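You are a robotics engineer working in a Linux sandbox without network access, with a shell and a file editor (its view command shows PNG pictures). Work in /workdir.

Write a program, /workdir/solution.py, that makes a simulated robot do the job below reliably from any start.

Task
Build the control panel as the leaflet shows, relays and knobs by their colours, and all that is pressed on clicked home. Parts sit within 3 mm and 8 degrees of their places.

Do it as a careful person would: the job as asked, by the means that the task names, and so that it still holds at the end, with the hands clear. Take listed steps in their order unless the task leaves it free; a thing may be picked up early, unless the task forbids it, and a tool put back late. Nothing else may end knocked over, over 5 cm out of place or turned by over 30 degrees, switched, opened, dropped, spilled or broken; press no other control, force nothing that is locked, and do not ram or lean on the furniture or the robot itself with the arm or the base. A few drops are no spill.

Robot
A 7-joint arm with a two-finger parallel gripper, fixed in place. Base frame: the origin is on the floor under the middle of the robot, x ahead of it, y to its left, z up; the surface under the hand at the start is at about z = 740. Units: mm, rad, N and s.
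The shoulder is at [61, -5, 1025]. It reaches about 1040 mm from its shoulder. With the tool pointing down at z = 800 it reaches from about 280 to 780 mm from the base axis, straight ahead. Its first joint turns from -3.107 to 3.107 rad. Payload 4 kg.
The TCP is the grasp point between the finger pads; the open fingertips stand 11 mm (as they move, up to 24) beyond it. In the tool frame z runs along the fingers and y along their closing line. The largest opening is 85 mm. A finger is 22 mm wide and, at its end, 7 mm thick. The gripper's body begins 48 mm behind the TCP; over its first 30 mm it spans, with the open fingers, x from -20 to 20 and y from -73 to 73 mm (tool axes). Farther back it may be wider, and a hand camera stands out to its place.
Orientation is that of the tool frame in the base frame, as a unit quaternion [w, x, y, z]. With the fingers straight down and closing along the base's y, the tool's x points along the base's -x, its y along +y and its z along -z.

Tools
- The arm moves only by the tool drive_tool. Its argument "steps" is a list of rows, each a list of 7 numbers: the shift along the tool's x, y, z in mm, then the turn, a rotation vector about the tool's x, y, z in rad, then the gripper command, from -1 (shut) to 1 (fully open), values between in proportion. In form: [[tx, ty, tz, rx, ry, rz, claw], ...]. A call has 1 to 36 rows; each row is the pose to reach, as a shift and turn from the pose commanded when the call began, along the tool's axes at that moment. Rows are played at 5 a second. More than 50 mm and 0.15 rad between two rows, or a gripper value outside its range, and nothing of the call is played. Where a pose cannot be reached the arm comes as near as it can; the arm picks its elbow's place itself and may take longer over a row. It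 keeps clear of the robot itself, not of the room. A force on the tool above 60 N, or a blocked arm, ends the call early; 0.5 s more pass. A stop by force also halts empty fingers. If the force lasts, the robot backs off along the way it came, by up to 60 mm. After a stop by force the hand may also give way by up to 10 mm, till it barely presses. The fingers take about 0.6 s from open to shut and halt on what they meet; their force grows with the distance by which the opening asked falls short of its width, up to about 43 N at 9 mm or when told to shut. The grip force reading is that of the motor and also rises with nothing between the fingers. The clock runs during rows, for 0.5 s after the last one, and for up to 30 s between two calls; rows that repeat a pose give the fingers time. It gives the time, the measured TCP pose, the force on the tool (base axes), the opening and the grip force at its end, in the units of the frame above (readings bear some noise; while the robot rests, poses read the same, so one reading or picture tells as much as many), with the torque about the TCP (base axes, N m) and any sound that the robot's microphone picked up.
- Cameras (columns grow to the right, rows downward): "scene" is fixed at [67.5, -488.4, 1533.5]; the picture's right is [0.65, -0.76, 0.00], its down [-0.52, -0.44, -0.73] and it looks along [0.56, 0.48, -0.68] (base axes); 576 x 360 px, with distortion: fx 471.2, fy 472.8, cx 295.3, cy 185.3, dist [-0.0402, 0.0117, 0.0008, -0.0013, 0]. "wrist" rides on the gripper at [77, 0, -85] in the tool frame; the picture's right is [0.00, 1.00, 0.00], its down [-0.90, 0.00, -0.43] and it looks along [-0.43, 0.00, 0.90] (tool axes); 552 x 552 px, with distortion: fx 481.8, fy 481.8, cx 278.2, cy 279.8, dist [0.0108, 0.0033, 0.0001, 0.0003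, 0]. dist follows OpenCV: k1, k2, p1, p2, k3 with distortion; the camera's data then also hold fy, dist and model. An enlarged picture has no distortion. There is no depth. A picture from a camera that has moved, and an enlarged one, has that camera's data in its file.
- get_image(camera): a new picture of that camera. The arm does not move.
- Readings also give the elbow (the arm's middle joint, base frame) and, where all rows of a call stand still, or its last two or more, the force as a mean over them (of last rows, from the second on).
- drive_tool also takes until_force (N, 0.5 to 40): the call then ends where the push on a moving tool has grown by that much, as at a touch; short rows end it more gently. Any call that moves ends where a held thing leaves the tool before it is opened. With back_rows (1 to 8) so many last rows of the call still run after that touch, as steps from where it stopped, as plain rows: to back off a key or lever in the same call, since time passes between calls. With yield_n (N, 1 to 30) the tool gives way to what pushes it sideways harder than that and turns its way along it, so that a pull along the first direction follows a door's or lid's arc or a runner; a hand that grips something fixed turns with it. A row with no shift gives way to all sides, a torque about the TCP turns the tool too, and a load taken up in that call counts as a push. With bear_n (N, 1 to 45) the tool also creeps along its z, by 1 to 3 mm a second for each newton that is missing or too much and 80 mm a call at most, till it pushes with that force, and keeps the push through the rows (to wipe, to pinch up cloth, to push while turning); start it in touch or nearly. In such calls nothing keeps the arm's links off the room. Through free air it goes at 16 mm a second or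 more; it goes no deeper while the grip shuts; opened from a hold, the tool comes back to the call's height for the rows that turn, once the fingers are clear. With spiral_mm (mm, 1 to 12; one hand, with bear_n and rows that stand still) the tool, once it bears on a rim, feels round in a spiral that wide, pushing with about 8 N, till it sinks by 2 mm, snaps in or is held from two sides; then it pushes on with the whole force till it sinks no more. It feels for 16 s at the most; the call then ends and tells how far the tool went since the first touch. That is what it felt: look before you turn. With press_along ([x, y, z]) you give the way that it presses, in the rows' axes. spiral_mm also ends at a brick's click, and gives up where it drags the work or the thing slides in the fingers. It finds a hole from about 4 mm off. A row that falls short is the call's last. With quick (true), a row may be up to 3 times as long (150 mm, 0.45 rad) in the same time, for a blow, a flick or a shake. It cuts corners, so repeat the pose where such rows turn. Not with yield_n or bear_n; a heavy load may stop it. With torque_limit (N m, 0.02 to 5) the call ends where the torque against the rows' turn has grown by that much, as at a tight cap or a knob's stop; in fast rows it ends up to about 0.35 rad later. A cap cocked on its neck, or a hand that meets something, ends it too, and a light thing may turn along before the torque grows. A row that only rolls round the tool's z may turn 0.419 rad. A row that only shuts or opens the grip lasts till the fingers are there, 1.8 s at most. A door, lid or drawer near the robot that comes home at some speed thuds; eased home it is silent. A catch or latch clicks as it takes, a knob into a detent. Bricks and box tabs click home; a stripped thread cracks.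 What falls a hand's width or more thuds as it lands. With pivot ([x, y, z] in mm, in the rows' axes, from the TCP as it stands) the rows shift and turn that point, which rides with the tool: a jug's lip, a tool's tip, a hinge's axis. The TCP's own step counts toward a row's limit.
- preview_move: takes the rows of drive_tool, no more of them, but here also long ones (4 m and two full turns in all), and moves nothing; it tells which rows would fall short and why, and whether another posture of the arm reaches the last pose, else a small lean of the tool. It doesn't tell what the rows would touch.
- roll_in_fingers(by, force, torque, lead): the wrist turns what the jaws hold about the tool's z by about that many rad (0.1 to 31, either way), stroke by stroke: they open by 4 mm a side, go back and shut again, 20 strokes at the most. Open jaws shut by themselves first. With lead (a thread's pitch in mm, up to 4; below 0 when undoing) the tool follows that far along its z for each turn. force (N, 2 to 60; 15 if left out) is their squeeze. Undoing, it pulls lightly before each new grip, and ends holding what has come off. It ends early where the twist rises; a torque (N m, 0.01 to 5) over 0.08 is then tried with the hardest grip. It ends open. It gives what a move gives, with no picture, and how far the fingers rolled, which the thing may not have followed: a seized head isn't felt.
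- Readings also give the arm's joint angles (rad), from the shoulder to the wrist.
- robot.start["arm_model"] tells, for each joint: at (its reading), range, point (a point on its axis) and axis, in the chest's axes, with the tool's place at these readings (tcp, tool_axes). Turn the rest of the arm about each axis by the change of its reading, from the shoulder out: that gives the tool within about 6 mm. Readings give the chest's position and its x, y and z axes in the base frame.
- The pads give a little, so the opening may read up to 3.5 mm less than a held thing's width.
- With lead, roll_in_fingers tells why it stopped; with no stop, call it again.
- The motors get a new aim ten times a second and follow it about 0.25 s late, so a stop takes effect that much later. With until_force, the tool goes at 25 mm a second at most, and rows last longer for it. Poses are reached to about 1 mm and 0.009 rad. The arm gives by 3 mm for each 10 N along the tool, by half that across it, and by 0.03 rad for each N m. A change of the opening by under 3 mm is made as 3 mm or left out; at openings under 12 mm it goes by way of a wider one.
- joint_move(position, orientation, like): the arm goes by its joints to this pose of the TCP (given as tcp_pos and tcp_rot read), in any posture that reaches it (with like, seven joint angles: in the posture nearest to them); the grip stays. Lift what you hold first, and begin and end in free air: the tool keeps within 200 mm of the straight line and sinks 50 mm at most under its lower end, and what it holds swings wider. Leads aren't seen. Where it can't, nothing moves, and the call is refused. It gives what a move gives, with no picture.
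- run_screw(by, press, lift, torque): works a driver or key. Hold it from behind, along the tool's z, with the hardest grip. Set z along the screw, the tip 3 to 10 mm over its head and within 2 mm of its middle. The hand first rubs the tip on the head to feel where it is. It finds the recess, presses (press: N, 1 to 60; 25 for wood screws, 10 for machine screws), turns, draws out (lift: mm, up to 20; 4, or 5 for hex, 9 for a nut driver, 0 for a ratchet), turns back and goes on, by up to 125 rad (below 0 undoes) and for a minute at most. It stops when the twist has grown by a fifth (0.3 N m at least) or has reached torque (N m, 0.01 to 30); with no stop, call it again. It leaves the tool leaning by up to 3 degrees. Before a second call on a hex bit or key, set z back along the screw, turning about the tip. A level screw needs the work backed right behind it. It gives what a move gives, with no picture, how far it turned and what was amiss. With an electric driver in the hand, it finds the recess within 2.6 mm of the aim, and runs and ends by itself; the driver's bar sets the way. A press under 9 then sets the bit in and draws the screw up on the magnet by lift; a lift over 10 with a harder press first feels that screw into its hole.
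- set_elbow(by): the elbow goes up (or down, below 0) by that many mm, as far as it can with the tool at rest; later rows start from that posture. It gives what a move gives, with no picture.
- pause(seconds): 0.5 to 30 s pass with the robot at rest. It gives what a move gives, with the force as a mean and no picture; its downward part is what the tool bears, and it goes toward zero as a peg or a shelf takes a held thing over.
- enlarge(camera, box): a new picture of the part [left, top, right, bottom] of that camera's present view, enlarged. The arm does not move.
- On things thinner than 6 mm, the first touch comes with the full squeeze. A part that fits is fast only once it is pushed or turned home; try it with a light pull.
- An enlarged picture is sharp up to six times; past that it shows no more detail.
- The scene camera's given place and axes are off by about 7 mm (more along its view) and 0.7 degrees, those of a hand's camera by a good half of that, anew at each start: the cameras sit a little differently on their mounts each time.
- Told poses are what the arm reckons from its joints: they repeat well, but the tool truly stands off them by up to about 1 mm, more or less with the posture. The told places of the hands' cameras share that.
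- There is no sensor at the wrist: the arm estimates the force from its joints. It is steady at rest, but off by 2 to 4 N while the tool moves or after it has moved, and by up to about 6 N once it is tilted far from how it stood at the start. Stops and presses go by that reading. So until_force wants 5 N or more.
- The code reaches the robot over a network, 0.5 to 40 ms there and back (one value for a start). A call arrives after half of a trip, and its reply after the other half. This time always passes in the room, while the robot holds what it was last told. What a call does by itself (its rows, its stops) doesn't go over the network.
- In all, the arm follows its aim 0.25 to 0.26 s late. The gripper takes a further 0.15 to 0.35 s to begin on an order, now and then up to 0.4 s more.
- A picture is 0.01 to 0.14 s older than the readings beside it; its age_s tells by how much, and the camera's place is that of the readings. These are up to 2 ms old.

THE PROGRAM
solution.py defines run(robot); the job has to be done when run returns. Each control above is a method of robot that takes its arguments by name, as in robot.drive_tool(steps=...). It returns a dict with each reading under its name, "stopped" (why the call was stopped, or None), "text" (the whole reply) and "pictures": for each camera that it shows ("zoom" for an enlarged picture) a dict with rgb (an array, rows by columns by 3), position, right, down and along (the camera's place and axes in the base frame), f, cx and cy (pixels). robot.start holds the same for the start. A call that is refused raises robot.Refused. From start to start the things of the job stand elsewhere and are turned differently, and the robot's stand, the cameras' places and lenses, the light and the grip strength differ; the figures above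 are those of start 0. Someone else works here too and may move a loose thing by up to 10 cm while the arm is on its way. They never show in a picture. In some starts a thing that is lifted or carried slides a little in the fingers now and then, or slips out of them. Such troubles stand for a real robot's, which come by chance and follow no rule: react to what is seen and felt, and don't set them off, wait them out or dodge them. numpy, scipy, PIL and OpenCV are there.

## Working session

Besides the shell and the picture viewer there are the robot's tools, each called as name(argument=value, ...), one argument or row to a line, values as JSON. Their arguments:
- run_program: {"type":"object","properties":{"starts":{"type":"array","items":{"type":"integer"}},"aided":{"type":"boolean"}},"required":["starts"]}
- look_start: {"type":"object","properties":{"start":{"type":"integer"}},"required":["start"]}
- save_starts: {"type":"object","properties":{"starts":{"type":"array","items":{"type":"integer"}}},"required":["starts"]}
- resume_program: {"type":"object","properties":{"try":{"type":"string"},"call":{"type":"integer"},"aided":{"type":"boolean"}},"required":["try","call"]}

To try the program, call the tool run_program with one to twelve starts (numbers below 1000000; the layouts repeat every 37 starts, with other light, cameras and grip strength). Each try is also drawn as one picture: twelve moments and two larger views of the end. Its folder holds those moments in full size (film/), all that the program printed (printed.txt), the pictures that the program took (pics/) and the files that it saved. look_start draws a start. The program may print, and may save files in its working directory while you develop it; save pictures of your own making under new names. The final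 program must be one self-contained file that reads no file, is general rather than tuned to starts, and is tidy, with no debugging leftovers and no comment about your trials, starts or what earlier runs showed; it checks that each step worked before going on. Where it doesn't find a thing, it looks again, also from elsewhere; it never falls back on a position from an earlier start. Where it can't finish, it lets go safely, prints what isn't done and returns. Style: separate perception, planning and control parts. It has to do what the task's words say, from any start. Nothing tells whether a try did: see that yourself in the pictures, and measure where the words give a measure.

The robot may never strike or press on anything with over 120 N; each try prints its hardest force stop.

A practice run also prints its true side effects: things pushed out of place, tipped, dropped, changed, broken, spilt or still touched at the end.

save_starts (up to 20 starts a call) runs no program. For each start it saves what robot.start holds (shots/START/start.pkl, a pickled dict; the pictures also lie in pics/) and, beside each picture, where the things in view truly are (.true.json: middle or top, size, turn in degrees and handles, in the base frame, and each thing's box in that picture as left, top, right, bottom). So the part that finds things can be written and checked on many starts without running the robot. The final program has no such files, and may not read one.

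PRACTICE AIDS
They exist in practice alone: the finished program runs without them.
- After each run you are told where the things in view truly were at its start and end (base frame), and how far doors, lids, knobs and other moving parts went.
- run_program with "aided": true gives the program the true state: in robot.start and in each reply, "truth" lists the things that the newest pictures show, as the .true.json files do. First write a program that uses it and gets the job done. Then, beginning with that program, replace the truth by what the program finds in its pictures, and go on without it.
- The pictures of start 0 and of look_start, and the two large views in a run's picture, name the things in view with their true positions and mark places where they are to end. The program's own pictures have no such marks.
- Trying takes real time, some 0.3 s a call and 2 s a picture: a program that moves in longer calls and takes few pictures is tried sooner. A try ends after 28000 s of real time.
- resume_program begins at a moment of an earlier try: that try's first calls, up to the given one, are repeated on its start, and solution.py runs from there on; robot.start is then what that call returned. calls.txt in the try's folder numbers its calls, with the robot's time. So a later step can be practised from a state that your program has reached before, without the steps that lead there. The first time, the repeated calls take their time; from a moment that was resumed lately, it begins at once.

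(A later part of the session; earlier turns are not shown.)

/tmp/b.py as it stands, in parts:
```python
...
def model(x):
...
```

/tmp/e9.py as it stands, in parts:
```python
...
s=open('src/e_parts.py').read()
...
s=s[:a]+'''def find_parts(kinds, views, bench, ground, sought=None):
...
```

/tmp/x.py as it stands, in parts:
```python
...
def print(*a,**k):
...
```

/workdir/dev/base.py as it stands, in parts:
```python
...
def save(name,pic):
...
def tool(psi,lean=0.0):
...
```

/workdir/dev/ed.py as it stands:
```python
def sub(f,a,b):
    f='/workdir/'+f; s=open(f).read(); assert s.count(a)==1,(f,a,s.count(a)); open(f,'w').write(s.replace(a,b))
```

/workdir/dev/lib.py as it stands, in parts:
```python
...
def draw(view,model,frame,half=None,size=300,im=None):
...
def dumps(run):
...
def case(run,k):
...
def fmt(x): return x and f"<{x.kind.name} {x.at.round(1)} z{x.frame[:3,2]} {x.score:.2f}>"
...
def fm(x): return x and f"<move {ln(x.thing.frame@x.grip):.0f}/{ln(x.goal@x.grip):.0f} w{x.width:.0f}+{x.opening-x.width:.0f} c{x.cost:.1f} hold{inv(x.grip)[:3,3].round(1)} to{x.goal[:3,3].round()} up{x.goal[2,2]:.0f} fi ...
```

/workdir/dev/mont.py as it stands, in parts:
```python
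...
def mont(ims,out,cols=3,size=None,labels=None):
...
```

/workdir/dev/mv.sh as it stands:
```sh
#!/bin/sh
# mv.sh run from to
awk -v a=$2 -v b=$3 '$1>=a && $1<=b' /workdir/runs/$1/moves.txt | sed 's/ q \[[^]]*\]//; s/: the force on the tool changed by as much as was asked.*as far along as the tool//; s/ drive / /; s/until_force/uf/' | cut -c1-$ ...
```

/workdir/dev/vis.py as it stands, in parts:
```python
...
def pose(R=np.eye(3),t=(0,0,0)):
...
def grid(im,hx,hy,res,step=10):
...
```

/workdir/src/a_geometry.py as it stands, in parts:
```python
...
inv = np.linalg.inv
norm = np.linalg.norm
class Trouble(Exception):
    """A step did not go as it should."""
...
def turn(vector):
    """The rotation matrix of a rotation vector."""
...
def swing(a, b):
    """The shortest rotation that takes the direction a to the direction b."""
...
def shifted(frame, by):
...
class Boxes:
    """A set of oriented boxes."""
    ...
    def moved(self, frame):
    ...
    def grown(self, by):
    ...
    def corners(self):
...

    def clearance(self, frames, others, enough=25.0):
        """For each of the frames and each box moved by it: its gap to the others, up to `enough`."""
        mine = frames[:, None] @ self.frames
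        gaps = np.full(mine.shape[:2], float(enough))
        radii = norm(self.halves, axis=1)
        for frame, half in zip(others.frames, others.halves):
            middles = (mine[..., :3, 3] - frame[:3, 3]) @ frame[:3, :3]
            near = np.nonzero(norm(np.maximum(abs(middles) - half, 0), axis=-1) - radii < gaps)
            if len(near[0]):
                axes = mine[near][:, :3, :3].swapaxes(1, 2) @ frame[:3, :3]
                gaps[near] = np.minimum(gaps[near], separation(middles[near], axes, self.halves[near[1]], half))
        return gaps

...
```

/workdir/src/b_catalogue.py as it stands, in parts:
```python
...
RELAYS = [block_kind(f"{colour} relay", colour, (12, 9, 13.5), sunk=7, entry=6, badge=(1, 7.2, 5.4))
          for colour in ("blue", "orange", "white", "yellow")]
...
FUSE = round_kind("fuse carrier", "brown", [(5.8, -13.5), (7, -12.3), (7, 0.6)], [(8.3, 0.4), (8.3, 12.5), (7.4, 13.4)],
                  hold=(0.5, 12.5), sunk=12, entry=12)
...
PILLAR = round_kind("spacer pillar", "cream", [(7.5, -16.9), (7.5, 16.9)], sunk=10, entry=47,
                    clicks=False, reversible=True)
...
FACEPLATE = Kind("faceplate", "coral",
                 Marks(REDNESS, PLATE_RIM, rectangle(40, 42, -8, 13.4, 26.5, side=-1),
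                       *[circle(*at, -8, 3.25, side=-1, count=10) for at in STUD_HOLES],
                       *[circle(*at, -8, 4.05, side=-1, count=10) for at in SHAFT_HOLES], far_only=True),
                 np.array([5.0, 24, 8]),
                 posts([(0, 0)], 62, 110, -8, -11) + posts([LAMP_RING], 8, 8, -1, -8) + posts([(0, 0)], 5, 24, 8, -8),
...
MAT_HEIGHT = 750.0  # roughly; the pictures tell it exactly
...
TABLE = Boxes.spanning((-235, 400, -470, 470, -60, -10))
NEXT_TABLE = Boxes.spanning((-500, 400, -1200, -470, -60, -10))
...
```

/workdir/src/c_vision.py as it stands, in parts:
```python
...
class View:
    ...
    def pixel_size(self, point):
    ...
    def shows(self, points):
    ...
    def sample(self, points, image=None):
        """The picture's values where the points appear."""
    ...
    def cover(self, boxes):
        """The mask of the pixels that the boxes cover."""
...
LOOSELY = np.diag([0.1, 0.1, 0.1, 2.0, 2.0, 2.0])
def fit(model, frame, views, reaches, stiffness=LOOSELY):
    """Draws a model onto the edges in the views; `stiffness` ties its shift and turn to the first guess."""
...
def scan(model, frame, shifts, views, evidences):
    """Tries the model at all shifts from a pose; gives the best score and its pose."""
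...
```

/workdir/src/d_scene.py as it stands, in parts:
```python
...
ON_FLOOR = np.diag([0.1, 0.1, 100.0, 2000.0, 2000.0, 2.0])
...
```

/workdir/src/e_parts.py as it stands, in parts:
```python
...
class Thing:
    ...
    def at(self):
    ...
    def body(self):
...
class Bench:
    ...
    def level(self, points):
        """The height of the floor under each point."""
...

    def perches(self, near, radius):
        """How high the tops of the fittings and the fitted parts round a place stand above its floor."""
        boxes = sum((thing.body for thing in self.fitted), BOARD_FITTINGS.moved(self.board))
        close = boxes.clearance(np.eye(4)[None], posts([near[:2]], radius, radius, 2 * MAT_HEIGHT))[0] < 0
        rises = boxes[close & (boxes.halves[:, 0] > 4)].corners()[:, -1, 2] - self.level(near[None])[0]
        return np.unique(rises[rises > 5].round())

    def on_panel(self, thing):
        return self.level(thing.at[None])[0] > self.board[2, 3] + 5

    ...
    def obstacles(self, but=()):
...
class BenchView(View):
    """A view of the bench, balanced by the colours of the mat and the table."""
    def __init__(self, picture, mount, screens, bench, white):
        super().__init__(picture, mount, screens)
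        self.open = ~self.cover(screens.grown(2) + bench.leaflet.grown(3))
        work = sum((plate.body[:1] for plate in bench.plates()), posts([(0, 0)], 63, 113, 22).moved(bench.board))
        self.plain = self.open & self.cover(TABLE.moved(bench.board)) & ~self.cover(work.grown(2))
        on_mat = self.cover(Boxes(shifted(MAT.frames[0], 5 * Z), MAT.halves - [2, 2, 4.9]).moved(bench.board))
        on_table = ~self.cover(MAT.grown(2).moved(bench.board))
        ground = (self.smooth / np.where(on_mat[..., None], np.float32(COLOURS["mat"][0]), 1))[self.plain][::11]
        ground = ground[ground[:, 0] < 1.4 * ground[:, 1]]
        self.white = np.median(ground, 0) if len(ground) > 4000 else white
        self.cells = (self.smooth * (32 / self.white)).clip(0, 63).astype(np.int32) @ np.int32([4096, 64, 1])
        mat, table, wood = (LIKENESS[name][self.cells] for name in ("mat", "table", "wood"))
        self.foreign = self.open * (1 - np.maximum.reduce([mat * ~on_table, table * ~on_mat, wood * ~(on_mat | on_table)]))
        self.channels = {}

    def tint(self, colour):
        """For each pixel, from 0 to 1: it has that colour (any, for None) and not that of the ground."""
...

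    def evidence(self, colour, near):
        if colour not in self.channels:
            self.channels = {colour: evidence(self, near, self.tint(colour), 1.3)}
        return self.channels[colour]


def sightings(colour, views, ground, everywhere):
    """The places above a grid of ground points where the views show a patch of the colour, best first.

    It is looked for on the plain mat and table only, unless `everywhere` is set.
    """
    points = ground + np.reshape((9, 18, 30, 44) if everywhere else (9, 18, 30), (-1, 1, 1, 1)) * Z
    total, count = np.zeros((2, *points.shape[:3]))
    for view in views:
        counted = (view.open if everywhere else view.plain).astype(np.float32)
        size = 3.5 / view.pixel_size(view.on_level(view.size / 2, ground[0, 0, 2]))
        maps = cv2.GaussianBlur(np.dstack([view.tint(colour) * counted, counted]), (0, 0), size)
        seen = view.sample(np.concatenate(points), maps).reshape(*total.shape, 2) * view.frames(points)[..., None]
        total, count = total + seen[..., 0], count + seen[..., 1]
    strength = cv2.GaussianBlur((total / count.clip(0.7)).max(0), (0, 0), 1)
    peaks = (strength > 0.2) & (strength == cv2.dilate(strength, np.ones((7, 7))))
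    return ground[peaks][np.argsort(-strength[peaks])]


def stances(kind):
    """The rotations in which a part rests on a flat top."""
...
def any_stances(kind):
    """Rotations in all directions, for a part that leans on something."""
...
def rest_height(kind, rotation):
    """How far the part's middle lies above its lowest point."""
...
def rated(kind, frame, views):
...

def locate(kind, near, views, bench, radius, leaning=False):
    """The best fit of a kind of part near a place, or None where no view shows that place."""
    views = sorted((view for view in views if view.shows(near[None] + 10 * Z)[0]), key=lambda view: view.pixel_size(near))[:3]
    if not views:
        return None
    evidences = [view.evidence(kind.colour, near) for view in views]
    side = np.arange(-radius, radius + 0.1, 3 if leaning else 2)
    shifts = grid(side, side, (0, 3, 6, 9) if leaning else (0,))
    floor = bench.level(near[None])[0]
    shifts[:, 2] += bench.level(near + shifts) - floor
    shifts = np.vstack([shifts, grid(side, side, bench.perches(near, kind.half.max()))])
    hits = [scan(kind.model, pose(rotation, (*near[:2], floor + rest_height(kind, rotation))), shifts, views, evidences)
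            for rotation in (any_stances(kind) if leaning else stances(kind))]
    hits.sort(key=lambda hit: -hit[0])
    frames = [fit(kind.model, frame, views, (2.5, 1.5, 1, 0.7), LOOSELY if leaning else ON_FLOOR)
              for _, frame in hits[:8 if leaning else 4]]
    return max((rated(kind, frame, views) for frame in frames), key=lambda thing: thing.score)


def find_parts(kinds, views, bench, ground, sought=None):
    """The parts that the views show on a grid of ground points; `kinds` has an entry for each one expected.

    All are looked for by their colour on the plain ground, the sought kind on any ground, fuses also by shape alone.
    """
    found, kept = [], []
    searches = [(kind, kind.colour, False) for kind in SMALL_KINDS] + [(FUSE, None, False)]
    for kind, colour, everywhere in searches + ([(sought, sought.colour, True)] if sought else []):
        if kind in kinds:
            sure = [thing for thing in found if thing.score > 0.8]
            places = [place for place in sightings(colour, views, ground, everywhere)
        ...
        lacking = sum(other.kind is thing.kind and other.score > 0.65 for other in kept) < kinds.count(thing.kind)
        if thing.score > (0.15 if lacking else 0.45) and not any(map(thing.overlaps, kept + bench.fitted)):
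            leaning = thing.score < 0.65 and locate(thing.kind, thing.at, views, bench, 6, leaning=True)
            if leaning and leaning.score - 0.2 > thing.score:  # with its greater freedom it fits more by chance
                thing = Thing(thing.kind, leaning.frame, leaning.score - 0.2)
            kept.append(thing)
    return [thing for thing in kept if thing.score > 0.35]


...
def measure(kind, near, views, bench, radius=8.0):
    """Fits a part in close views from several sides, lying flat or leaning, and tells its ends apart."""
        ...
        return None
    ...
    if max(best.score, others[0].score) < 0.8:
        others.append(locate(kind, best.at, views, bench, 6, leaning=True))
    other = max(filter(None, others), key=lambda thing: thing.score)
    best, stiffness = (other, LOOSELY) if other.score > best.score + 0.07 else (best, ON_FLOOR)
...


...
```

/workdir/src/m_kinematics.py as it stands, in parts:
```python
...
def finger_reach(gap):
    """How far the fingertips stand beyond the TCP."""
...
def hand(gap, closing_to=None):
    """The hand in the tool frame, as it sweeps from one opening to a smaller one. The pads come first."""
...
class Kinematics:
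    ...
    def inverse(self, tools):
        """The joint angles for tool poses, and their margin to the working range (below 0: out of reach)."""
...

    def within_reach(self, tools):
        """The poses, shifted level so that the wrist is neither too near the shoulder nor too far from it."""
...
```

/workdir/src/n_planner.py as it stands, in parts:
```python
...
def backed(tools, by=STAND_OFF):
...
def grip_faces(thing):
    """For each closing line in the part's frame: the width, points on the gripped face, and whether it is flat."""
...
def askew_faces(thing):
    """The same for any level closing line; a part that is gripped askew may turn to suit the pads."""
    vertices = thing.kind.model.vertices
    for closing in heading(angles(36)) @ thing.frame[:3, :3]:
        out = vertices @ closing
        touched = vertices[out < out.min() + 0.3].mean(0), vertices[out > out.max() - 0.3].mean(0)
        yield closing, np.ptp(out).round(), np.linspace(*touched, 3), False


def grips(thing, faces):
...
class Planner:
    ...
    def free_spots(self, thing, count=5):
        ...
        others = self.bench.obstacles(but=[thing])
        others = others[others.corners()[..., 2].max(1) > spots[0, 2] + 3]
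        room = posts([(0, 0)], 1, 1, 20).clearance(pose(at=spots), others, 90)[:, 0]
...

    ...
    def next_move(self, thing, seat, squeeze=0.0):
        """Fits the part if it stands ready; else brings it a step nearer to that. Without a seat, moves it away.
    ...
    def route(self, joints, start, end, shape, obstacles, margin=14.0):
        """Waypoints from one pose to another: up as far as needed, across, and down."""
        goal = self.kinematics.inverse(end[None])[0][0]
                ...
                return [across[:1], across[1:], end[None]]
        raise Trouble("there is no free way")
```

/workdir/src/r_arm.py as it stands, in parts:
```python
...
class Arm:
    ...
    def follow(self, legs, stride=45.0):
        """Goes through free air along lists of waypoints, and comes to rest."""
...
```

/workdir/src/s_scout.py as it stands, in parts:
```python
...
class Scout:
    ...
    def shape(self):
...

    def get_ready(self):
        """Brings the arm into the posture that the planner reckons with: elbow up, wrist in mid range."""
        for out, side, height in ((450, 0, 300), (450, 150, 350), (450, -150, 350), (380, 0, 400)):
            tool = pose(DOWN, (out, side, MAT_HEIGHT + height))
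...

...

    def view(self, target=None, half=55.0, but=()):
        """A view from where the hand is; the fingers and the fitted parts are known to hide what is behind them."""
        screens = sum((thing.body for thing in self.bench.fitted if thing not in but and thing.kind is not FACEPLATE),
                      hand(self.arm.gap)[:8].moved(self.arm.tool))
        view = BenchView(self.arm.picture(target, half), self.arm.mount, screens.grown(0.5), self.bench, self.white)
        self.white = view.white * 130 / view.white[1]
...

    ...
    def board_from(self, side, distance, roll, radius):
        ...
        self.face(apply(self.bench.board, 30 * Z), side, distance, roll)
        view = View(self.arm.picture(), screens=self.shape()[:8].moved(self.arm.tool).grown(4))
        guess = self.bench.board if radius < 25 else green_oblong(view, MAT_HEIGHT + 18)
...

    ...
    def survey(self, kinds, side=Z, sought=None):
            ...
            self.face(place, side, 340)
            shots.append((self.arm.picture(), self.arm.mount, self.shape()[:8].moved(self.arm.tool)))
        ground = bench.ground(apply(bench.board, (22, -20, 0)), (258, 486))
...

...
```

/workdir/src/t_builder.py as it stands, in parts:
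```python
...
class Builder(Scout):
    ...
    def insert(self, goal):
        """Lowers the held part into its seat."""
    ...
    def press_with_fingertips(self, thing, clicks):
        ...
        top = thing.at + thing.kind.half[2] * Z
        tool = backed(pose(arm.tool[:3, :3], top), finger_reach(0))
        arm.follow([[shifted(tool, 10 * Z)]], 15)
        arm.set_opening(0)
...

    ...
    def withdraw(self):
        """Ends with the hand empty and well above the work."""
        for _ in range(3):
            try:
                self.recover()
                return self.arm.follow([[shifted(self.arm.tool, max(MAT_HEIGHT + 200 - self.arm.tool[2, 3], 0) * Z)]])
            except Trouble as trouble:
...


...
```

```bash
cd /workdir && python - <<'EOF'
import sys; sys.path.insert(0,'dev')
from ed import sub
sub('src/s_scout.py','''    def view(self, target=None, half=55.0, but=()):
        """A view from where the hand is; the fingers and the fitted parts are known to hide what is behind them."""
        screens = sum((thing.body for thing in self.bench.fitted if thing not in but and thing.kind is not FACEPLATE),
                      hand(self.arm.gap)[:8].moved(self.arm.tool))
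''','''    def view(self, target=None, half=55.0):
        """A view from where the hand is; the fingers, and fitted parts that rise above the target, may hide it."""
        fitted = sum((thing.body for thing in self.bench.fitted if thing.kind is not FACEPLATE), Boxes())
        screens = self.fingers() + fitted[fitted.tops() > (0 if target is None else target[2])]
''')
sub('src/s_scout.py','''    def get_ready(self):
        """Brings the arm into the posture that the planner reckons with: elbow up, wrist in mid range."""
''','''    def fingers(self):
        return hand(self.arm.gap)[:8].moved(self.arm.tool)

    def rise(self, height):
        """Goes straight up, till the TCP is at least so high above the mat."""
        lacking = MAT_HEIGHT + height - self.arm.tool[2, 3]
        if lacking > 5:
            self.arm.follow([[shifted(self.arm.tool, lacking * Z)]], 28)

    def get_ready(self):
        """Brings the arm into the posture that the planner reckons with: elbow up, wrist in mid range."""
        self.rise(240)
''')
sub('src/s_scout.py','''        for _ in range(3):
            legs = self.planner.route(arm.joints, arm.tool, end, self.shape(), self.bench.obstacles(but=[self.held]))
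            arm.follow(legs, 28 if self.held else 45)
''','''        for attempt in range(3):
            if attempt == 2 or self.planner.kinematics.is_twisted(arm.joints, arm.tool):
                self.get_ready()
            legs = self.planner.route(arm.joints, arm.tool, end, self.shape(), self.bench.obstacles(but=[self.held]))
            if legs:
                arm.follow(legs, 28 if self.held else 45)
''')
sub('src/s_scout.py',"screens=self.shape()[:8].moved(self.arm.tool).grown(4))","screens=self.fingers().grown(4))")
sub('src/s_scout.py',"self.arm.mount, self.shape()[:8].moved(self.arm.tool)))","self.arm.mount, self.fingers()))")
sub('src/n_planner.py','''        raise Trouble("there is no free way")
''','''        return None
''')
sub('src/n_planner.py','up as far as needed, across, and down."""','up as far as needed, across, and down. None if there is no way."""')
sub('src/m_kinematics.py','''    def within_reach(self''','''    def is_twisted(self, joints, tool):
        """Whether the arm, which picks its elbow's place itself, has wound its shoulder far round."""
        return abs(joints[0] - self.inverse(tool[None])[0][0, 0]) > 1.3

    def within_reach(self''')
sub('src/t_builder.py',"return self.arm.follow([[shifted(self.arm.tool, max(MAT_HEIGHT + 200 - self.arm.tool[2, 3], 0) * Z)]])","return self.rise(200)")
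sub('src/a_geometry.py','''    def clearance(self''','''    def tops(self):
        return self.corners()[..., 2].max(1)

    def clearance(self''')
sub('src/e_parts.py',".corners()[:, -1, 2] - self.level",".tops() - self.level")
sub('src/n_planner.py',"others.corners()[..., 2].max(1) >","others.tops() >")
sub('src/e_parts.py','''        self.plain = self.open & self.cover(TABLE.moved(bench.board)) & ~self.cover(work.grown(2))
''','''        self.bench = self.open & self.cover((TABLE + NEXT_TABLE).moved(bench.board))
        self.plain = self.open & self.cover(TABLE.moved(bench.board)) & ~self.cover(work.grown(2))
''')
sub('src/e_parts.py',"(view.open if everywhere else view.plain)","(view.bench if everywhere else view.plain)")
EOF
cat >> dev/lib.py <<'EOF'
def rescreen(run,k,z):
    """case with the views rebuilt so that only fitted parts above z are screens"""
    init=BenchView.__init__
    def f(s,pic,mount,screens,bench,white):
        sc=screens[:8]+screens[8:][screens[8:].tops()>z]; init(s,pic,mount,sc,bench,white); s._sc=sc
    BenchView.__init__=f
    try: a,kw=case(run,k)
    finally: BenchView.__init__=init
    for x in a:
        if isinstance(x,list):
            for v in x:
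                if isinstance(v,View): v.screens=v._sc
    return a,kw
EOF
cat > /tmp/t.py <<'EOF'
import sys; sys.path.insert(0,'dev'); exec(open('dev/lib.py').read())
ims=[]
for run,k,z in (('031_start10',309,812),('031_start7',170,810),('031_start7',200,811),('031_start21',186,810)):
    a,_=rescreen(run,k,z); t=time.time(); r=find_parts(*a); print(run,k,[fmt(x) for x in r],'%.1f'%(time.time()-t))
    kind=a[0][0]
    if r:
        m=measure(kind,r[0].at,a[1],a[2]); print('   ',fmt(m))
        if m: ims+=[draw(v,kind.model,m.frame,half=45) for v in a[1][:2]]
for run,k in (('031_start21',189),('031_start7',169),('031_start10',311)):
    a,_=case(run,k); t=time.time(); r=find_parts(*a); print(run,k,[fmt(x) for x in r if x.kind is a[-1]],'%.1f'%(time.time()-t))
Image.fromarray(mont(ims,4) if 0 else np.vstack([np.hstack((ims+[0*ims[0]]*4)[i:i+4]) for i in range(0,len(ims),4)])).save('/tmp/m1.png')
EOF
python /tmp/t.py
```

```text
031_start10 309 ['<retaining cap [527.2 -79.3 812.4] z[-0. -0.  1.] 0.95>'] 0.2
    <retaining cap [527.2 -79.3 812.4] z[-0. -0.  1.] 0.94>
031_start7 170 ['<timer module [514.7  50.9 810.3] z[ 0.  1. -0.] 0.39>'] 9.5
    <timer module [514.7  50.9 810.3] z[-0. -1.  0.] 0.39>
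031_start7 200 ['<timer module [514.2  49.8 810.3] z[ 0.  1. -0.] 0.38>'] 10.3
    <timer module [514.1  49.8 810.3] z[-0. -1.  0.] 0.37>
031_start21 186 ['<timer module [494.7  39.2 795.1] z[ 0. -0.  1.] 0.55>', '<timer module [574.5  49.  780.1] z[1. 0. 0.] 0.52>', '<timer module [525.3  -7.1 816.1] z[ 0. -0.  1.] 0.42>'] 14.3
    <timer module [495.5  34.  793.1] z[-0.22  0.97  0.  ] 0.35>
031_start21 189 ['<timer module [ 279.5 -434.1  765.1] z[0.83 0.55 0.  ] 0.48>'] 28.9
031_start7 169 ['<timer module [ 285.  -326.8  765.3] z[-0.02 -1.   -0.  ] 0.43>'] 28.1
031_start10 311 ['<retaining cap [365.4 175.6 757.4] z[-0.  0. -1.] 0.94>', '<retaining cap [527.5 -79.2 812.4] z[ 0. -0.  1.] 0.91>', '<retaining cap [455.8 367.9 747.4] z[ 0.  0. -1.] 0.88>', '<retaining cap [328.8 113.9 747.4] z[-0.  0. -1.] 0.85>'] 3.5
```

```bash
cd /workdir && cat > /tmp/t.py <<'EOF'
import sys; sys.path.insert(0,'dev'); exec(open('dev/lib.py').read())
ims=[]
for run,k,z in (('031_start7',170,810),('031_start21',186,810)):
    a,_=rescreen(run,k,z)
    for v in a[1][:2]: ims+=[cv2.resize(v.rgb,(300,300)),cv2.resize((v.tint('black')*255).astype(np.uint8),(300,300))[...,None].repeat(3,2)]
Image.fromarray(np.vstack([np.hstack((ims+[0*ims[0]]*4)[i:i+4]) for i in range(0,len(ims),4)])).save('/tmp/m1.png')
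for run,n0 in (('031_start7',640),('031_start21',724)):
    for n,name,b in dumps(run):
        if name=='truth' and n>=n0:
            t=[t for t in b if 'timer' in t['name']]
            if t: print(n,t); break
EOF
python /tmp/t.py
```

```text
640 [{'name': 'timer module', 'centre': [513.0, 65.0, 811.0], 'size': [50.0, 24.0, 36.0], 'yaw': -24.0, 'tilt': 142, 'foot_top_z': [789.0, 833.0]}]
724 [{'name': 'timer module', 'centre': [505.0, 12.0, 812.0], 'size': [50.0, 24.0, 36.0], 'yaw': -81.0, 'tilt': 20, 'foot_top_z': [790.0, 835.0]}]
```

View /tmp/m1.png

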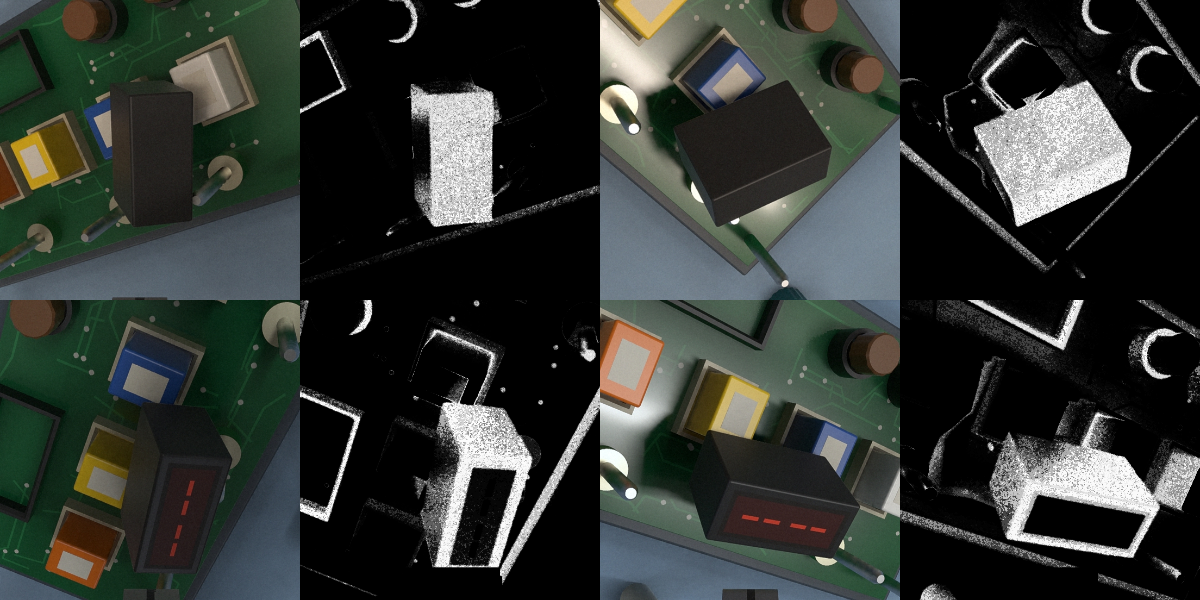

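```bash
cd /workdir && python - <<'EOF'
import sys; sys.path.insert(0,'dev')
from ed import sub
s=open('src/e_parts.py').read()
a=s.index('    def perches'); b=s.index('    def on_panel'); s=s[:a]+s[b:]
a=s.index('def locate('); b=s.index('def find_parts')
s=s[:a]+'''def nearest_views(views, point):
    """Up to three views that show a point, the closest first."""
    return sorted((view for view in views if view.shows(point[None])[0]), key=lambda view: view.pixel_size(point))[:3]


def best_fit(kind, guesses, shifts, views, stiffness, count):
    """Scans round the guessed poses, and refines so many of the best; gives the best of those."""
    evidences = [view.evidence(kind.colour, guesses[0][:3, 3]) for view in views]
    hits = sorted((scan(kind.model, guess, shifts, views, evidences) for guess in guesses), key=lambda hit: -hit[0])
    frames = [fit(kind.model, frame, views, (2.5, 1.5, 1, 0.7), stiffness) for _, frame in hits[:count]]
    return max((rated(kind, frame, views) for frame in frames), key=lambda thing: thing.score)


def resting(kind, rotations, near, bench):
    """The poses of a part that touches the floor at a place, for each rotation."""
    floor = bench.level(near[None])[0]
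    return [pose(rotation, (*near[:2], floor + rest_height(kind, rotation))) for rotation in rotations]


def locate(kind, near, views, bench, radius):
    """The best fit of a kind of part that lies flat near a place, or None where no view shows that place."""
    views = nearest_views(views, near + 10 * Z)
    if not views:
        return None
    shifts = grid(*[np.arange(-radius, radius + 0.1, 2)] * 2)
    shifts[:, 2] = bench.level(near + shifts) - bench.level(near[None])
    return best_fit(kind, resting(kind, stances(kind), near, bench), shifts, views, ON_FLOOR, 4)


def colour_middle(thing, views, bench):
    """The point near a roughly placed part where the views' patches of its colour meet, at whatever height."""
    kind = thing.kind
    side = np.arange(-1, 1.01, 0.1) * (kind.half.max() + 4)
    points = grid(thing.at[0] + side, thing.at[1] + side, bench.level(thing.at[None]) + np.arange(6, 60, 2))
    points, shares = points.reshape(len(side), -1, 3), []
    for view in views:
        pixel = view.pixel_size(thing.at)
        solid = cv2.morphologyEx(cv2.blur(view.tint(kind.colour), (int(4 / pixel),) * 2), cv2.MORPH_CLOSE,
                                 np.ones((int(kind.half.min() / pixel),) * 2))
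        shares.append(view.sample(points, cv2.GaussianBlur(solid, (0, 0), 0.6 * kind.half.mean() / pixel)))
    return points.reshape(-1, 3)[np.prod(shares, 0).argmax()]


def locate_leaning(thing, views, bench):
    """The best fit in any rotation near a roughly placed part. On the panel it may also lie high up, on others."""
    kind, views = thing.kind, nearest_views(views, thing.at + 10 * Z)
    if not views:
        return thing
    rotations, side = any_stances(kind), np.arange(-6, 7, 3)
    starts = [resting(kind, rotations, thing.at, bench)]
    if bench.on_panel(thing):
        middle = colour_middle(thing, views, bench) - 4.5 * Z
        starts.append(pose(np.array(rotations), middle) @ pose(at=-np.mean(kind.hold or 0) * Z))
    return max((best_fit(kind, guesses, grid(side, side, (0, 3, 6, 9)), views, LOOSELY, 8) for guesses in starts),
               key=lambda other: other.score)


'''+s[b:]
open('src/e_parts.py','w').write(s)
sub('src/e_parts.py','''and not any(map(thing.overlaps, kept + bench.fitted)):
            leaning = thing.score < 0.65 and locate(thing.kind, thing.at, views, bench, 6, leaning=True)
''','''and not any(map(thing.overlaps, kept)):
            leaning = thing.score < 0.65 and locate_leaning(thing, views, bench)
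''')
sub('src/e_parts.py','''            kept.append(thing)
''','''            if not any(map(thing.overlaps, kept + bench.fitted)):
                kept.append(thing)
''')
sub('src/e_parts.py','''        others.append(locate(kind, best.at, views, bench, 6, leaning=True))
    other = max(filter(None, others), key''','''        others.append(locate_leaning(best, views, bench))
    other = max(others, key''')
EOF
cat > /tmp/t.py <<'EOF'
import sys; sys.path.insert(0,'dev'); exec(open('dev/lib.py').read())
_cm=colour_middle
def colour_middle(t,*a):
    r=_cm(t,*a); print('      cm',t.kind.name,t.at.round(),r.round()); return r
for run,k,z in (('031_start7',170,810),('031_start7',200,811),('031_start7',166,786),('031_start21',186,810),('031_start21',186,786)):
    a,_=rescreen(run,k,z); t=time.time(); r=find_parts(*a); print(run,k,[fmt(x) for x in r],'%.1f'%(time.time()-t))
    kind=a[0][0]
    if r:
        m=measure(kind,max(r,key=lambda t:t.score).at,a[1],a[2]); print('   ',fmt(m))
for run,k in (('031_start21',189),('031_start7',169)):
    a,_=case(run,k); t=time.time(); r=find_parts(*a); print(run,k,[fmt(x) for x in r if x.kind is a[-1]],'%.1f'%(time.time()-t))
EOF
python /tmp/t.py
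```

```text
      cm timer module [514.  83. 786.] [511.  62. 808.]
031_start7 170 ['<timer module [513.   64.5 811.5] z[-0.25 -0.56  0.79] 0.70>'] 6.2
      cm timer module [517.  59. 786.] [514.  62. 808.]
    <timer module [513.   64.5 811.5] z[ 0.25  0.56 -0.79] 0.90>
      cm timer module [527.  50. 793.] [513.  62. 808.]
031_start7 200 ['<timer module [513.   64.6 811.1] z[-0.25 -0.56  0.79] 0.70>'] 6.3
      cm timer module [504.  60. 793.] [513.  60. 810.]
    <timer module [513.   64.6 811.1] z[ 0.25  0.56 -0.79] 0.89>
      cm timer module [514.  28. 780.] [500.  57. 812.]
      cm timer module [499.  66. 793.] [499.  66. 810.]
031_start7 166 [] 9.7
      cm timer module [524.   1. 780.] [510.   1. 796.]
      cm timer module [491.  52. 793.] [508.  23. 816.]
      cm timer module [504. -24. 786.] [510.   2. 798.]
031_start21 186 ['<timer module [574.5  49.  780.1] z[1. 0. 0.] 0.52>', '<timer module [490.8  52.2 793.1] z[ 0.31 -0.95 -0.  ] 0.36>'] 15.3
    None
      cm timer module [491.  52. 793.] [494.  23. 790.]
      cm timer module [495. -16. 780.] [498.  13. 782.]
      cm timer module [559.  57. 793.] [570.  46. 822.]
031_start21 186 ['<timer module [490.8  52.2 793.1] z[ 0.31 -0.95 -0.  ] 0.36>'] 11.7
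      cm timer module [492.  44. 780.] [498.  15. 780.]
    <timer module [492.7  39.9 797.7] z[ 0.98  0.01 -0.21] 0.47>
      cm timer module [510.  12. 786.] [513.  -3. 806.]
      cm timer module [509.  10. 786.] [514.  -2. 804.]
      cm timer module [579.  55. 780.] [567.  38. 812.]
      cm timer module [486.  -4. 780.] [515.  -1. 804.]
      cm timer module [522. -53. 793.] [507. -24. 826.]
      cm timer module [527. -70. 786.] [556. -99. 774.]
      cm retaining cap [474.  16. 772.] [486.  28. 820.]
031_start21 189 ['<timer module [ 279.5 -434.1  765.1] z[0.83 0.55 0.  ] 0.48>'] 43.5
      cm timer module [504.  60. 793.] [515.  60. 818.]
      cm timer module [576. 149. 780.] [585. 169. 774.]
031_start7 169 ['<timer module [ 285.  -326.8  765.3] z[-0.02 -1.   -0.  ] 0.43>', '<timer module [512.7  64.7 811.1] z[-0.24 -0.56  0.79] 0.58>'] 28.8
```

```bash
cd /workdir && python - <<'EOF'
import sys; sys.path.insert(0,'dev')
from ed import sub
sub('src/e_parts.py','''    def evidence(self, colour, near):
        if colour not in self.channels:
            self.channels = {colour: evidence(self, near, self.tint(colour), 1.3)}
        return self.channels[colour]
''','''    def evidence(self, colour, near, spread):
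        if (colour, spread) not in self.channels:
            self.channels = {(colour, spread): evidence(self, near, self.tint(colour), spread)}
        return self.channels[colour, spread]
''')
sub('src/e_parts.py','views, stiffness, count):','views, stiffness, count, coarseness=1.0):')
sub('src/e_parts.py','guesses[0][:3, 3]) for view','guesses[0][:3, 3], 1.3 * coarseness) for view')
sub('src/e_parts.py','''    frames = [fit(kind.model, frame, views, (2.5, 1.5, 1, 0.7), stiffness) for _, frame in hits[:count]]
''','''    reaches = (*np.arange(3.5 * coarseness - 1, 2.6, -1), 2.5, 1.5, 1, 0.7)
    frames = [fit(kind.model, frame, views, reaches, stiffness) for _, frame in hits[:count]]
''')
sub('src/e_parts.py','''    rotations, side = any_stances(kind), np.arange(-6, 7, 3)
''','''    rotations, size = any_stances(kind), max(1, norm(kind.half) / 18)
    shifts = size * grid(range(-6, 7, 3), range(-6, 7, 3), range(0, 10, 3))
''')
sub('src/e_parts.py',"bench) - 4.5 * Z","bench) - shifts.mean(0)")
sub('src/e_parts.py',"grid(side, side, (0, 3, 6, 9)), views, LOOSELY, 8)","shifts, views, LOOSELY, 8, size)")
EOF
python /tmp/t.py | grep -v cm
```

```text
031_start7 170 ['<timer module [513.   64.5 811.5] z[-0.25 -0.56  0.79] 0.71>'] 6.6
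    <timer module [513.   64.5 811.5] z[ 0.25  0.56 -0.79] 0.90>
031_start7 200 ['<timer module [513.   64.6 811.1] z[-0.25 -0.56  0.79] 0.69>'] 7.1
    <timer module [513.   64.6 811.1] z[ 0.25  0.56 -0.79] 0.89>
031_start7 166 ['<timer module [513.1  64.4 811. ] z[-0.25 -0.56  0.79] 0.70>'] 7.0
    <timer module [513.1  64.4 811. ] z[ 0.25  0.56 -0.79] 0.90>
031_start21 186 ['<timer module [574.5  49.  780.1] z[1. 0. 0.] 0.52>', '<timer module [505.8  12.2 812.4] z[-0.35  0.    0.94] 0.71>'] 8.7
    <timer module [505.8  12.2 812.4] z[-0.35  0.    0.94] 0.91>
031_start21 186 ['<timer module [490.8  52.2 793.1] z[ 0.31 -0.95 -0.  ] 0.36>'] 19.2
    <timer module [492.6  39.4 796.7] z[-0.98 -0.    0.2 ] 0.48>
031_start21 189 ['<timer module [ 279.5 -434.1  765.1] z[0.83 0.55 0.  ] 0.48>', '<timer module [506.2  12.5 812.2] z[-0.35  0.    0.94] 0.63>'] 41.8
031_start7 169 ['<timer module [ 299.8 -318.9  804.6] z[ 0.09 -0.96  0.27] 0.46>', '<timer module [512.8  64.7 811.1] z[-0.24 -0.56  0.79] 0.58>'] 32.3
```

```bash
cd /workdir && python dev/lg.py 031_start24 620 720 | grep -v find_f | cut -c1-170 | sed -n '1,8p;26,40p'; echo; python dev/lg.py 031_start21 150 215 | cut -c1-170 | head -30; dev/mv.sh 031_start21 170 192 150
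```

```text
622 DROP pillar [29.1 85.9 99.9]
623 fit_part () RAISES Trouble('DROP')
628 find_parts#159: (<pillar [563.2 143.1 784.8] 0.94>)
628 measure#160: <pillar [563.2 143.1 784.8] z[0 0 -1] 0.95>
628 next_move#161: <move 0/0 w15+12 c2.7 hold[4 0 22.6] to[579.1 153.3 784.9] up1 fits=True>
630 follow_up#162 (<pillar [563.2 143.1 784.8] 0.95>) -> <[563.4 143.3 784.8] 0.98>
636 in_fingers#163 (<pillar [563.2 143.4 784.8] 0.95>) -> <[563.3 143.5 784.8] 0.98>
639 in_fingers#164 (<pillar [578.5 153.6 846.5] 0.95>) -> <[578.5 153.6 846.9] 0.98>
693 find_parts#178: (<pillar [373.9 245 766.8] z[0 0 -1] 0.99>)
693 measure#179: <pillar [373.9 245 766.8] 0.99>
693 next_move#180: <move 0/0 w15+12 c1.6 hold[0 0 22.6] to[483.1 153.4 784.9] up1 fits=True>
695 follow_up#181 (<pillar [373.9 245 766.8] 0.99>) -> <[374.1 245.3 766.8] 0.99>
701 in_fingers#182 (<pillar [373.4 246 766.8] z[0.01 0 1] 0.99>) -> <[373.4 246 766.8] z[0.01 0 1] 0.97>
704 DROP pillar [-43.4 -46.7 99.9]
705 fit_part () RAISES Trouble('DROP')
710 find_parts#183: (<pillar [505.4 21 775.4] z[0.35 -0.94 0] 0.95>)
710 measure#184: <pillar [505.4 21 775.4] z[-0.35 0.94 -0] 0.95>
710 next_move#185: None
710 next_move#186: None
710 next_move#187: None
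710 next_move#188: None
714 find_parts#189: (<pillar [505.3 21.2 775.4] z[0.35 -0.94 0] 0.94>)
714 measure#190: <pillar [505.3 21.2 775.4] z[0.35 -0.94 0] 0.95>

151 DROP yellow relay [-54.1 -80.2 96.5]
152 fit_part () RAISES Trouble('DROP')
157 find_parts#46: (<yellow relay [480.7 -73.7 781.6] 0.86>)
157 measure#47: <yellow relay [480.7 -73.7 781.6] 0.86>
157 next_move#48: <move 8/8 w24+12 c2.4 hold[2 0 20.6] to[527.8 29 784.1] up1 fits=True>
159 follow_up#49 (<yellow relay [480.7 -73.7 781.6] 0.86>) -> <[480.2 -74.1 781.6] 0.82>
165 in_fingers#50 (<yellow relay [480.3 -74.1 781.6] 0.86>) -> <[480.3 -74.4 781.6] 0.75>
168 in_fingers#51 (<yellow relay [528.1 28.7 804.8] z[0 0.01 1] 0.86>) -> <[528.1 28.7 805.2] z[0 0.01 1] 0.91>
169 sight_seat ([527.8 29 784.1]r[0 0 0.1]) -> [527.3 29.5 784.1]r[0 0 0.1]
190 follow_up#52 (<yellow relay [527.8 29 784.1] 0.86>) -> <[527.5 28.2 784.1] 0.82>
190 fit_part () RAISES Trouble('the yellow relay is not home')
194 find_parts#53: (<yellow relay [528 31.6 785.1] z[0.01 -1 0] 0.64>)
194 measure#54: <yellow relay [528.1 28.9 784.3] z[-0.01 -0.01 1] 0.85>
194 next_move#55: <move 1/0 w18+12 c1.9 hold[0 0 22.1] to[527.8 29 784.1] up1 fits=True>
196 follow_up#56 (<yellow relay [528.1 28.9 784.3] z[-0.01 -0.01 1] 0.85>) -> <[527.8 28.8 784.3] z[-0.01 -0.01 1] 0.86>
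202 in_fingers#57 (<yellow relay [527.8 28.3 784.3] z[-0.01 -0.01 1] 0.85>) -> <[527.1 28.3 784.3] z[0 -0.01 1] 0.80>
205 in_fingers#58 (<yellow relay [527.6 29.4 805.2] 0.85>) -> <[527.6 29.4 804.3] 0.67>
206 sight_seat ([527.8 29 784.1]r[0 0 -180]) -> [528.3 28.9 784.1]r[0 0 -180]
170 295s 4  [528.1, 29.6, 814.6] F [-0.8, -1.4, -0.1] gap 24.1 
171 296s 1  [527.5, 31.0, 813.7] F [-2.0, -0.3, 1.3] gap 24.1 
172 297s 1  [527.1, 29.4, 815.0] F [-1.6, -0.6, 1.3] gap 24.1 
173 299s 7 {'uf': 8} [527.3, 30.4, 805.2] F [-1.4, -1.2, 2.4] gap 24.1 stopped in row 7 got
174 300s 3  [527.4, 30.2, 804.3] F [-1.4, -0.8, 0.2] gap 32.8 
175 302s 5  [527.1, 34.6, 839.7] F [-2.8, -1.1, 0.8] gap 32.8 
176 303s 3  [527.4, 32.9, 831.2] F [-2.6, -1.7, 1.0] gap 32.8 
177 305s 3  [527.3, 32.9, 831.2] F [-2.5, -1.7, 1.0] gap 0.0 
178 307s 6 {'uf': 8} [528.0, 33.9, 822.6] F [-1.2, -0.4, 2.6] gap 0.0 stopped in row 6 got
179 308s 4  [527.7, 33.8, 822.2] F [-0.5, 1.0, 7.5] gap 0.0 
180 309s 4  [527.6, 35.3, 821.2] F [-2.1, 2.2, 12.3] gap 0.0 
181 310s 4  [527.8, 36.5, 820.3] F [-0.9, 2.6, 17.5] gap 0.0 
182 312s 4  [527.7, 36.6, 820.2] F [-1.8, 2.4, 23.6] gap 0.0 
183 313s 4  [527.6, 36.5, 820.1] F [-2.6, 2.8, 30.9] gap 0.0 
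184 314s 4  [527.6, 36.6, 820.0] F [-3.2, 1.6, 36.5] gap 0.0 
185 316s 4  [527.5, 36.5, 819.9] F [-4.1, 2.0, 43.9] gap 0.0 
186 317s 4  [527.5, 36.5, 819.9] F [-3.5, 1.3, 49.2] gap 0.0 
187 318s 4  [527.5, 36.5, 819.9] F [-4.0, 1.3, 51.1] gap 0.0 
188 320s 7  [528.1, 33.9, 822.2] F [-2.1, 0.1, 6.6] gap 0.0 
189 322s 4  [527.4, 32.8, 844.0] F [-1.5, -0.9, 0.7] gap 0.0 
191 324s 7  [507.1, 49.3, 922.4] F [-1.2, -0.7, 1.1] gap 0.0 
```

```bash
cd /workdir && awk '$1>=150 && $1<=228' runs/031_start21/moves.txt | grep -n -i 'heard' | cut -c1-250; dev/mv.sh 031_start21 197 228 150; cat > /tmp/t.py <<'EOF'
import sys; sys.path.insert(0,'dev'); exec(open('dev/lib.py').read())
for n,name,b in dumps('031_start21'):
    if name=='truth' and 150<n<235:
        t=[t for t in b if 'yellow' in t['name']]
        if t: print(n,t[0]['centre'],t[0]['yaw'],t[0].get('tilt'))
EOF
python /tmp/t.py
```

```text
57:219 360s drive 4  [527.6, 28.9, 820.8] F [-6.6, -1.0, 24.9] gap 0.0 q [ 0.02  0.65 -0.05  1.74  0.04  0.75 -0.09] heard: snap
197 334s 1  [527.2, 28.3, 841.5] F [-1.5, -0.5, 0.3] gap 30.0 
198 335s 1  [527.2, 27.9, 840.5] F [-1.7, 0.0, 0.7] gap 30.0 
199 337s 8 {'uf': 8.0} [528.2, 29.1, 810.9] F [-1.7, -0.7, 1.1] gap 30.0 
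200 338s 3 {'uf': 8.0} [528.1, 27.8, 806.0] F [-1.7, -0.4, 0.9] gap 30.0 
201 340s 3  [528.1, 28.0, 806.3] F [-2.0, -1.0, 1.2] gap 18.5 
203 341s 4  [528.0, 27.9, 821.5] F [-1.2, -1.0, 0.6] gap 18.5 
204 342s 5  [528.7, 29.5, 827.2] F [-2.0, -1.3, 1.2] gap 18.5 
207 344s 4  [529.0, 29.4, 816.7] F [-0.4, -0.7, 1.3] gap 17.9 
208 345s 1  [529.7, 28.6, 816.8] F [-1.7, -1.1, -0.1] gap 17.9 
209 345s 1  [529.0, 29.5, 816.6] F [-1.0, -0.6, 1.2] gap 17.9 
210 347s 6 {'uf': 8} [528.9, 28.7, 805.8] F [-1.4, -1.6, 1.6] gap 17.9 stopped in row 6 got
211 349s 3  [530.0, 28.6, 805.6] F [-1.5, -0.6, 1.1] gap 25.5 
212 350s 5  [530.2, 28.8, 840.2] F [-2.3, -0.5, 0.2] gap 25.5 
213 351s 3  [527.6, 28.1, 830.3] F [-0.6, -1.4, 1.3] gap 25.5 
214 353s 3  [527.6, 28.1, 830.3] F [-0.6, -1.4, 1.3] gap 0.0 
215 355s 7 {'uf': 8} [528.5, 28.9, 822.0] F [-2.1, -1.8, 2.9] gap 0.0 stopped in row 7 got
216 356s 4  [528.3, 29.1, 821.6] F [-1.2, -0.5, 7.6] gap 0.0 
217 357s 4  [528.2, 29.1, 821.3] F [-2.5, -0.8, 13.4] gap 0.0 
218 359s 4  [528.1, 29.0, 821.1] F [-3.2, -0.3, 18.8] gap 0.0 
219 360s 4  [527.6, 28.9, 820.8] F [-6.6, -1.0, 24.9] gap 0.0 heard: snap
220 361s 4  [527.8, 28.9, 821.1] F [-2.4, -1.2, 2.5] gap 0.0 
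221 363s 4  [527.7, 29.0, 845.5] F [-0.2, -0.3, 0.6] gap 0.0 
223 367s 20  [579.6, -155.6, 894.9] F [-1.7, -0.1, -0.3] gap 0.0 
225 372s 20  [625.3, -155.7, 898.6] F [-2.4, -0.6, 0.9] gap 0.0 
227 377s 14  [610.7, -135.7, 812.6] F [-1.0, -0.3, 0.0] gap 38.9 
155 [480.0, -74.0, 781.0] -89.0 0
157 [480.0, -74.0, 781.0] -89.0 0
159 [480.0, -74.0, 781.0] -89.0 0
165 [480.0, -74.0, 782.0] -89.0 0
168 [528.0, 28.0, 805.0] 90.0 0
169 [528.0, 28.0, 805.0] 90.0 0
190 [527.0, 29.0, 785.0] 90.0 0
192 [527.0, 29.0, 785.0] 90.0 0
194 [527.0, 29.0, 785.0] 90.0 0
196 [527.0, 29.0, 785.0] 90.0 0
202 [527.0, 28.0, 785.0] 91.0 3
205 [528.0, 29.0, 806.0] 90.0 1
206 [528.0, 29.0, 806.0] 90.0 1
222 [527.0, 29.0, 784.0] 90.0 0
224 [527.0, 29.0, 784.0] 90.0 0
226 [527.0, 29.0, 784.0] 90.0 0
228 [527.0, 29.0, 784.0] 90.0 0
234 [527.0, 29.0, 784.0] 90.0 0
```

```bash
cd /workdir && python - <<'EOF'
import sys; sys.path.insert(0,'dev')
from ed import sub
sub('src/t_builder.py','''        tool = backed(pose(arm.tool[:3, :3], top), finger_reach(0))
''','''        tool = backed(pose(swing(arm.tool[:3, 2], -Z) @ arm.tool[:3, :3], top), finger_reach(0))
''')
EOF
cat > /tmp/t.py <<'EOF'
import sys; sys.path.insert(0,'dev'); exec(open('dev/lib.py').read())
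a,_=case('031_start24',184); (pl,thing,seat),_=case('031_start24',185); b=pl.bench
Image.fromarray(np.hstack([draw(v,PILLAR.model,thing.frame,half=55,size=450) for v in a[2][:2]])).save('/tmp/m1.png')
loc=inv(b.board)@thing.frame; print(loc[:3,3],loc[:3,2])
for g in (3,4,5,6):
    m=pl.next_move(thing,seat,g); print(g,fm(m))
    if m:
        T=inv(b.board)@thing.frame@m.grip; print('       tool',T[:3,3].round(1),'closing',T[:3,1],'along',T[:3,2], hand(m.opening,m.width).clearance((thing.frame@m.grip)[None],b.obstacles([thing]),10).round(1))
EOF
python /tmp/t.py
```

```text
[-27.66 -36.36  25.5 ] [-0.35  0.94 -0.  ]
3 None
4 <move 0/0 w33+5 c7.0 hold[ 0.   0.  18.2] to[ 558. -151.  757.] up0 fits=False>
       tool [-27.7 -36.4  43.7] closing [ 0.94 -0.34  0.  ] along [-0.  0. -1.] [[-2.9  2.5  1.   9.  10.   3.7 10.   9.  10.  10.  10.  10. ]]
5 <move 22/23 w15+5 c6.2 hold[-7.1  0.  25.4] to[ 558. -151.  757.] up0 fits=False>
       tool [-21.9 -51.6  46.2] closing [-0.94 -0.35  0.  ] along [-0.14  0.36 -0.92] [[-5.3 -3.7 -5.  -0.9 -4.8  4.1  2.3 10.  10.  10.  10.  10. ]]
6 <move 37/52 w15+5 c6.6 hold[-2.1  0.  26.1] to[ 558. -151.  767.] up1 fits=False>
       tool [-21.4 -52.8  44.9] closing [-0.94 -0.35  0.  ] along [-0.22  0.57 -0.79] [[-5.3 -6.4 -5.  -2.5 -2.9 -3.6 -5.6 10.  10.  10.  10.  10. ]]
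```

View /tmp/m1.png

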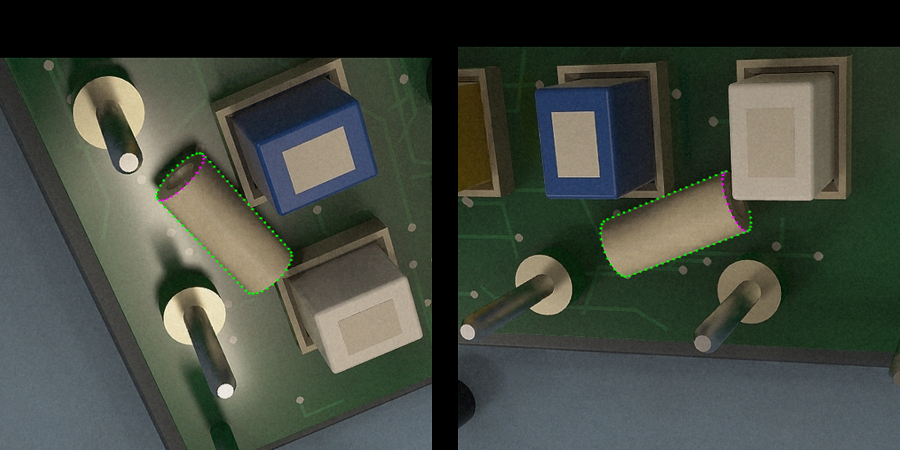

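```bash
cd /workdir && python - <<'EOF'
import sys; sys.path.insert(0,'dev')
from ed import sub
sub('src/n_planner.py','''    vertices = thing.kind.model.vertices
    for closing''','''    vertices = thing.kind.model.vertices
    flats = [(normal, face) for normal, _, face, flat in grip_faces(thing) if flat]
    for closing''')
sub('src/n_planner.py','''np.linspace(*touched, 3), False
''','''np.linspace(*touched, 3), False
        yield from ((closing, np.ptp(out).round(), face, True) for normal, face in flats if closing @ normal > 0.82)
''')
EOF
cat > dev/t_mc.py <<'EOF'
import sys; sys.path.insert(0,'dev'); exec(open('dev/lib.py').read())
(pl,thing,seat),_=case('031_start24',185); b=pl.bench
def solve(thing):
    for g in (0,1,2,3):
        m=pl.next_move(thing,seat,g)
        if m: return g,m
    return 9,None
g,m=solve(thing); print(g,fm(m))
b.loose.remove(thing); rng=np.random.default_rng(0); allf=b.fitted[:7]
for kind,nf in ((PILLAR,7),(FUSE,4),(RELAYS[0],3)):
    b.fitted=allf[:nf]; out=[]
    while len(out)<int(sys.argv[1]):
        R=turn(rng.uniform(0,6.3)*Z)@turn(np.pi/2*(Y if kind.round else X)); p=(rng.uniform(-55,55),rng.uniform(-105,105),18.2+rest_height(kind,R))
        t=Thing(kind,b.board@pose(R,p))
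        if kind.body.clearance(t.frame[None],b.obstacles()).min()<-0.3: continue
        g,m=solve(t); out.append(g)
        if g>=3: print('   ',kind.name,np.round(p),R[:,2],g)
    print(kind.name,{g:out.count(g) for g in sorted(set(out))})
EOF
timeout 560 python dev/t_mc.py 40
```

```text
3 <move 7/7 w37+12 c5.9 hold[ 4. -0. 22.] to[ 558. -151.  757.] up0 fits=False>
spacer pillar {0: 33, 1: 6, 2: 1}
fuse carrier {0: 35, 1: 2, 2: 3}
blue relay {0: 40}
```

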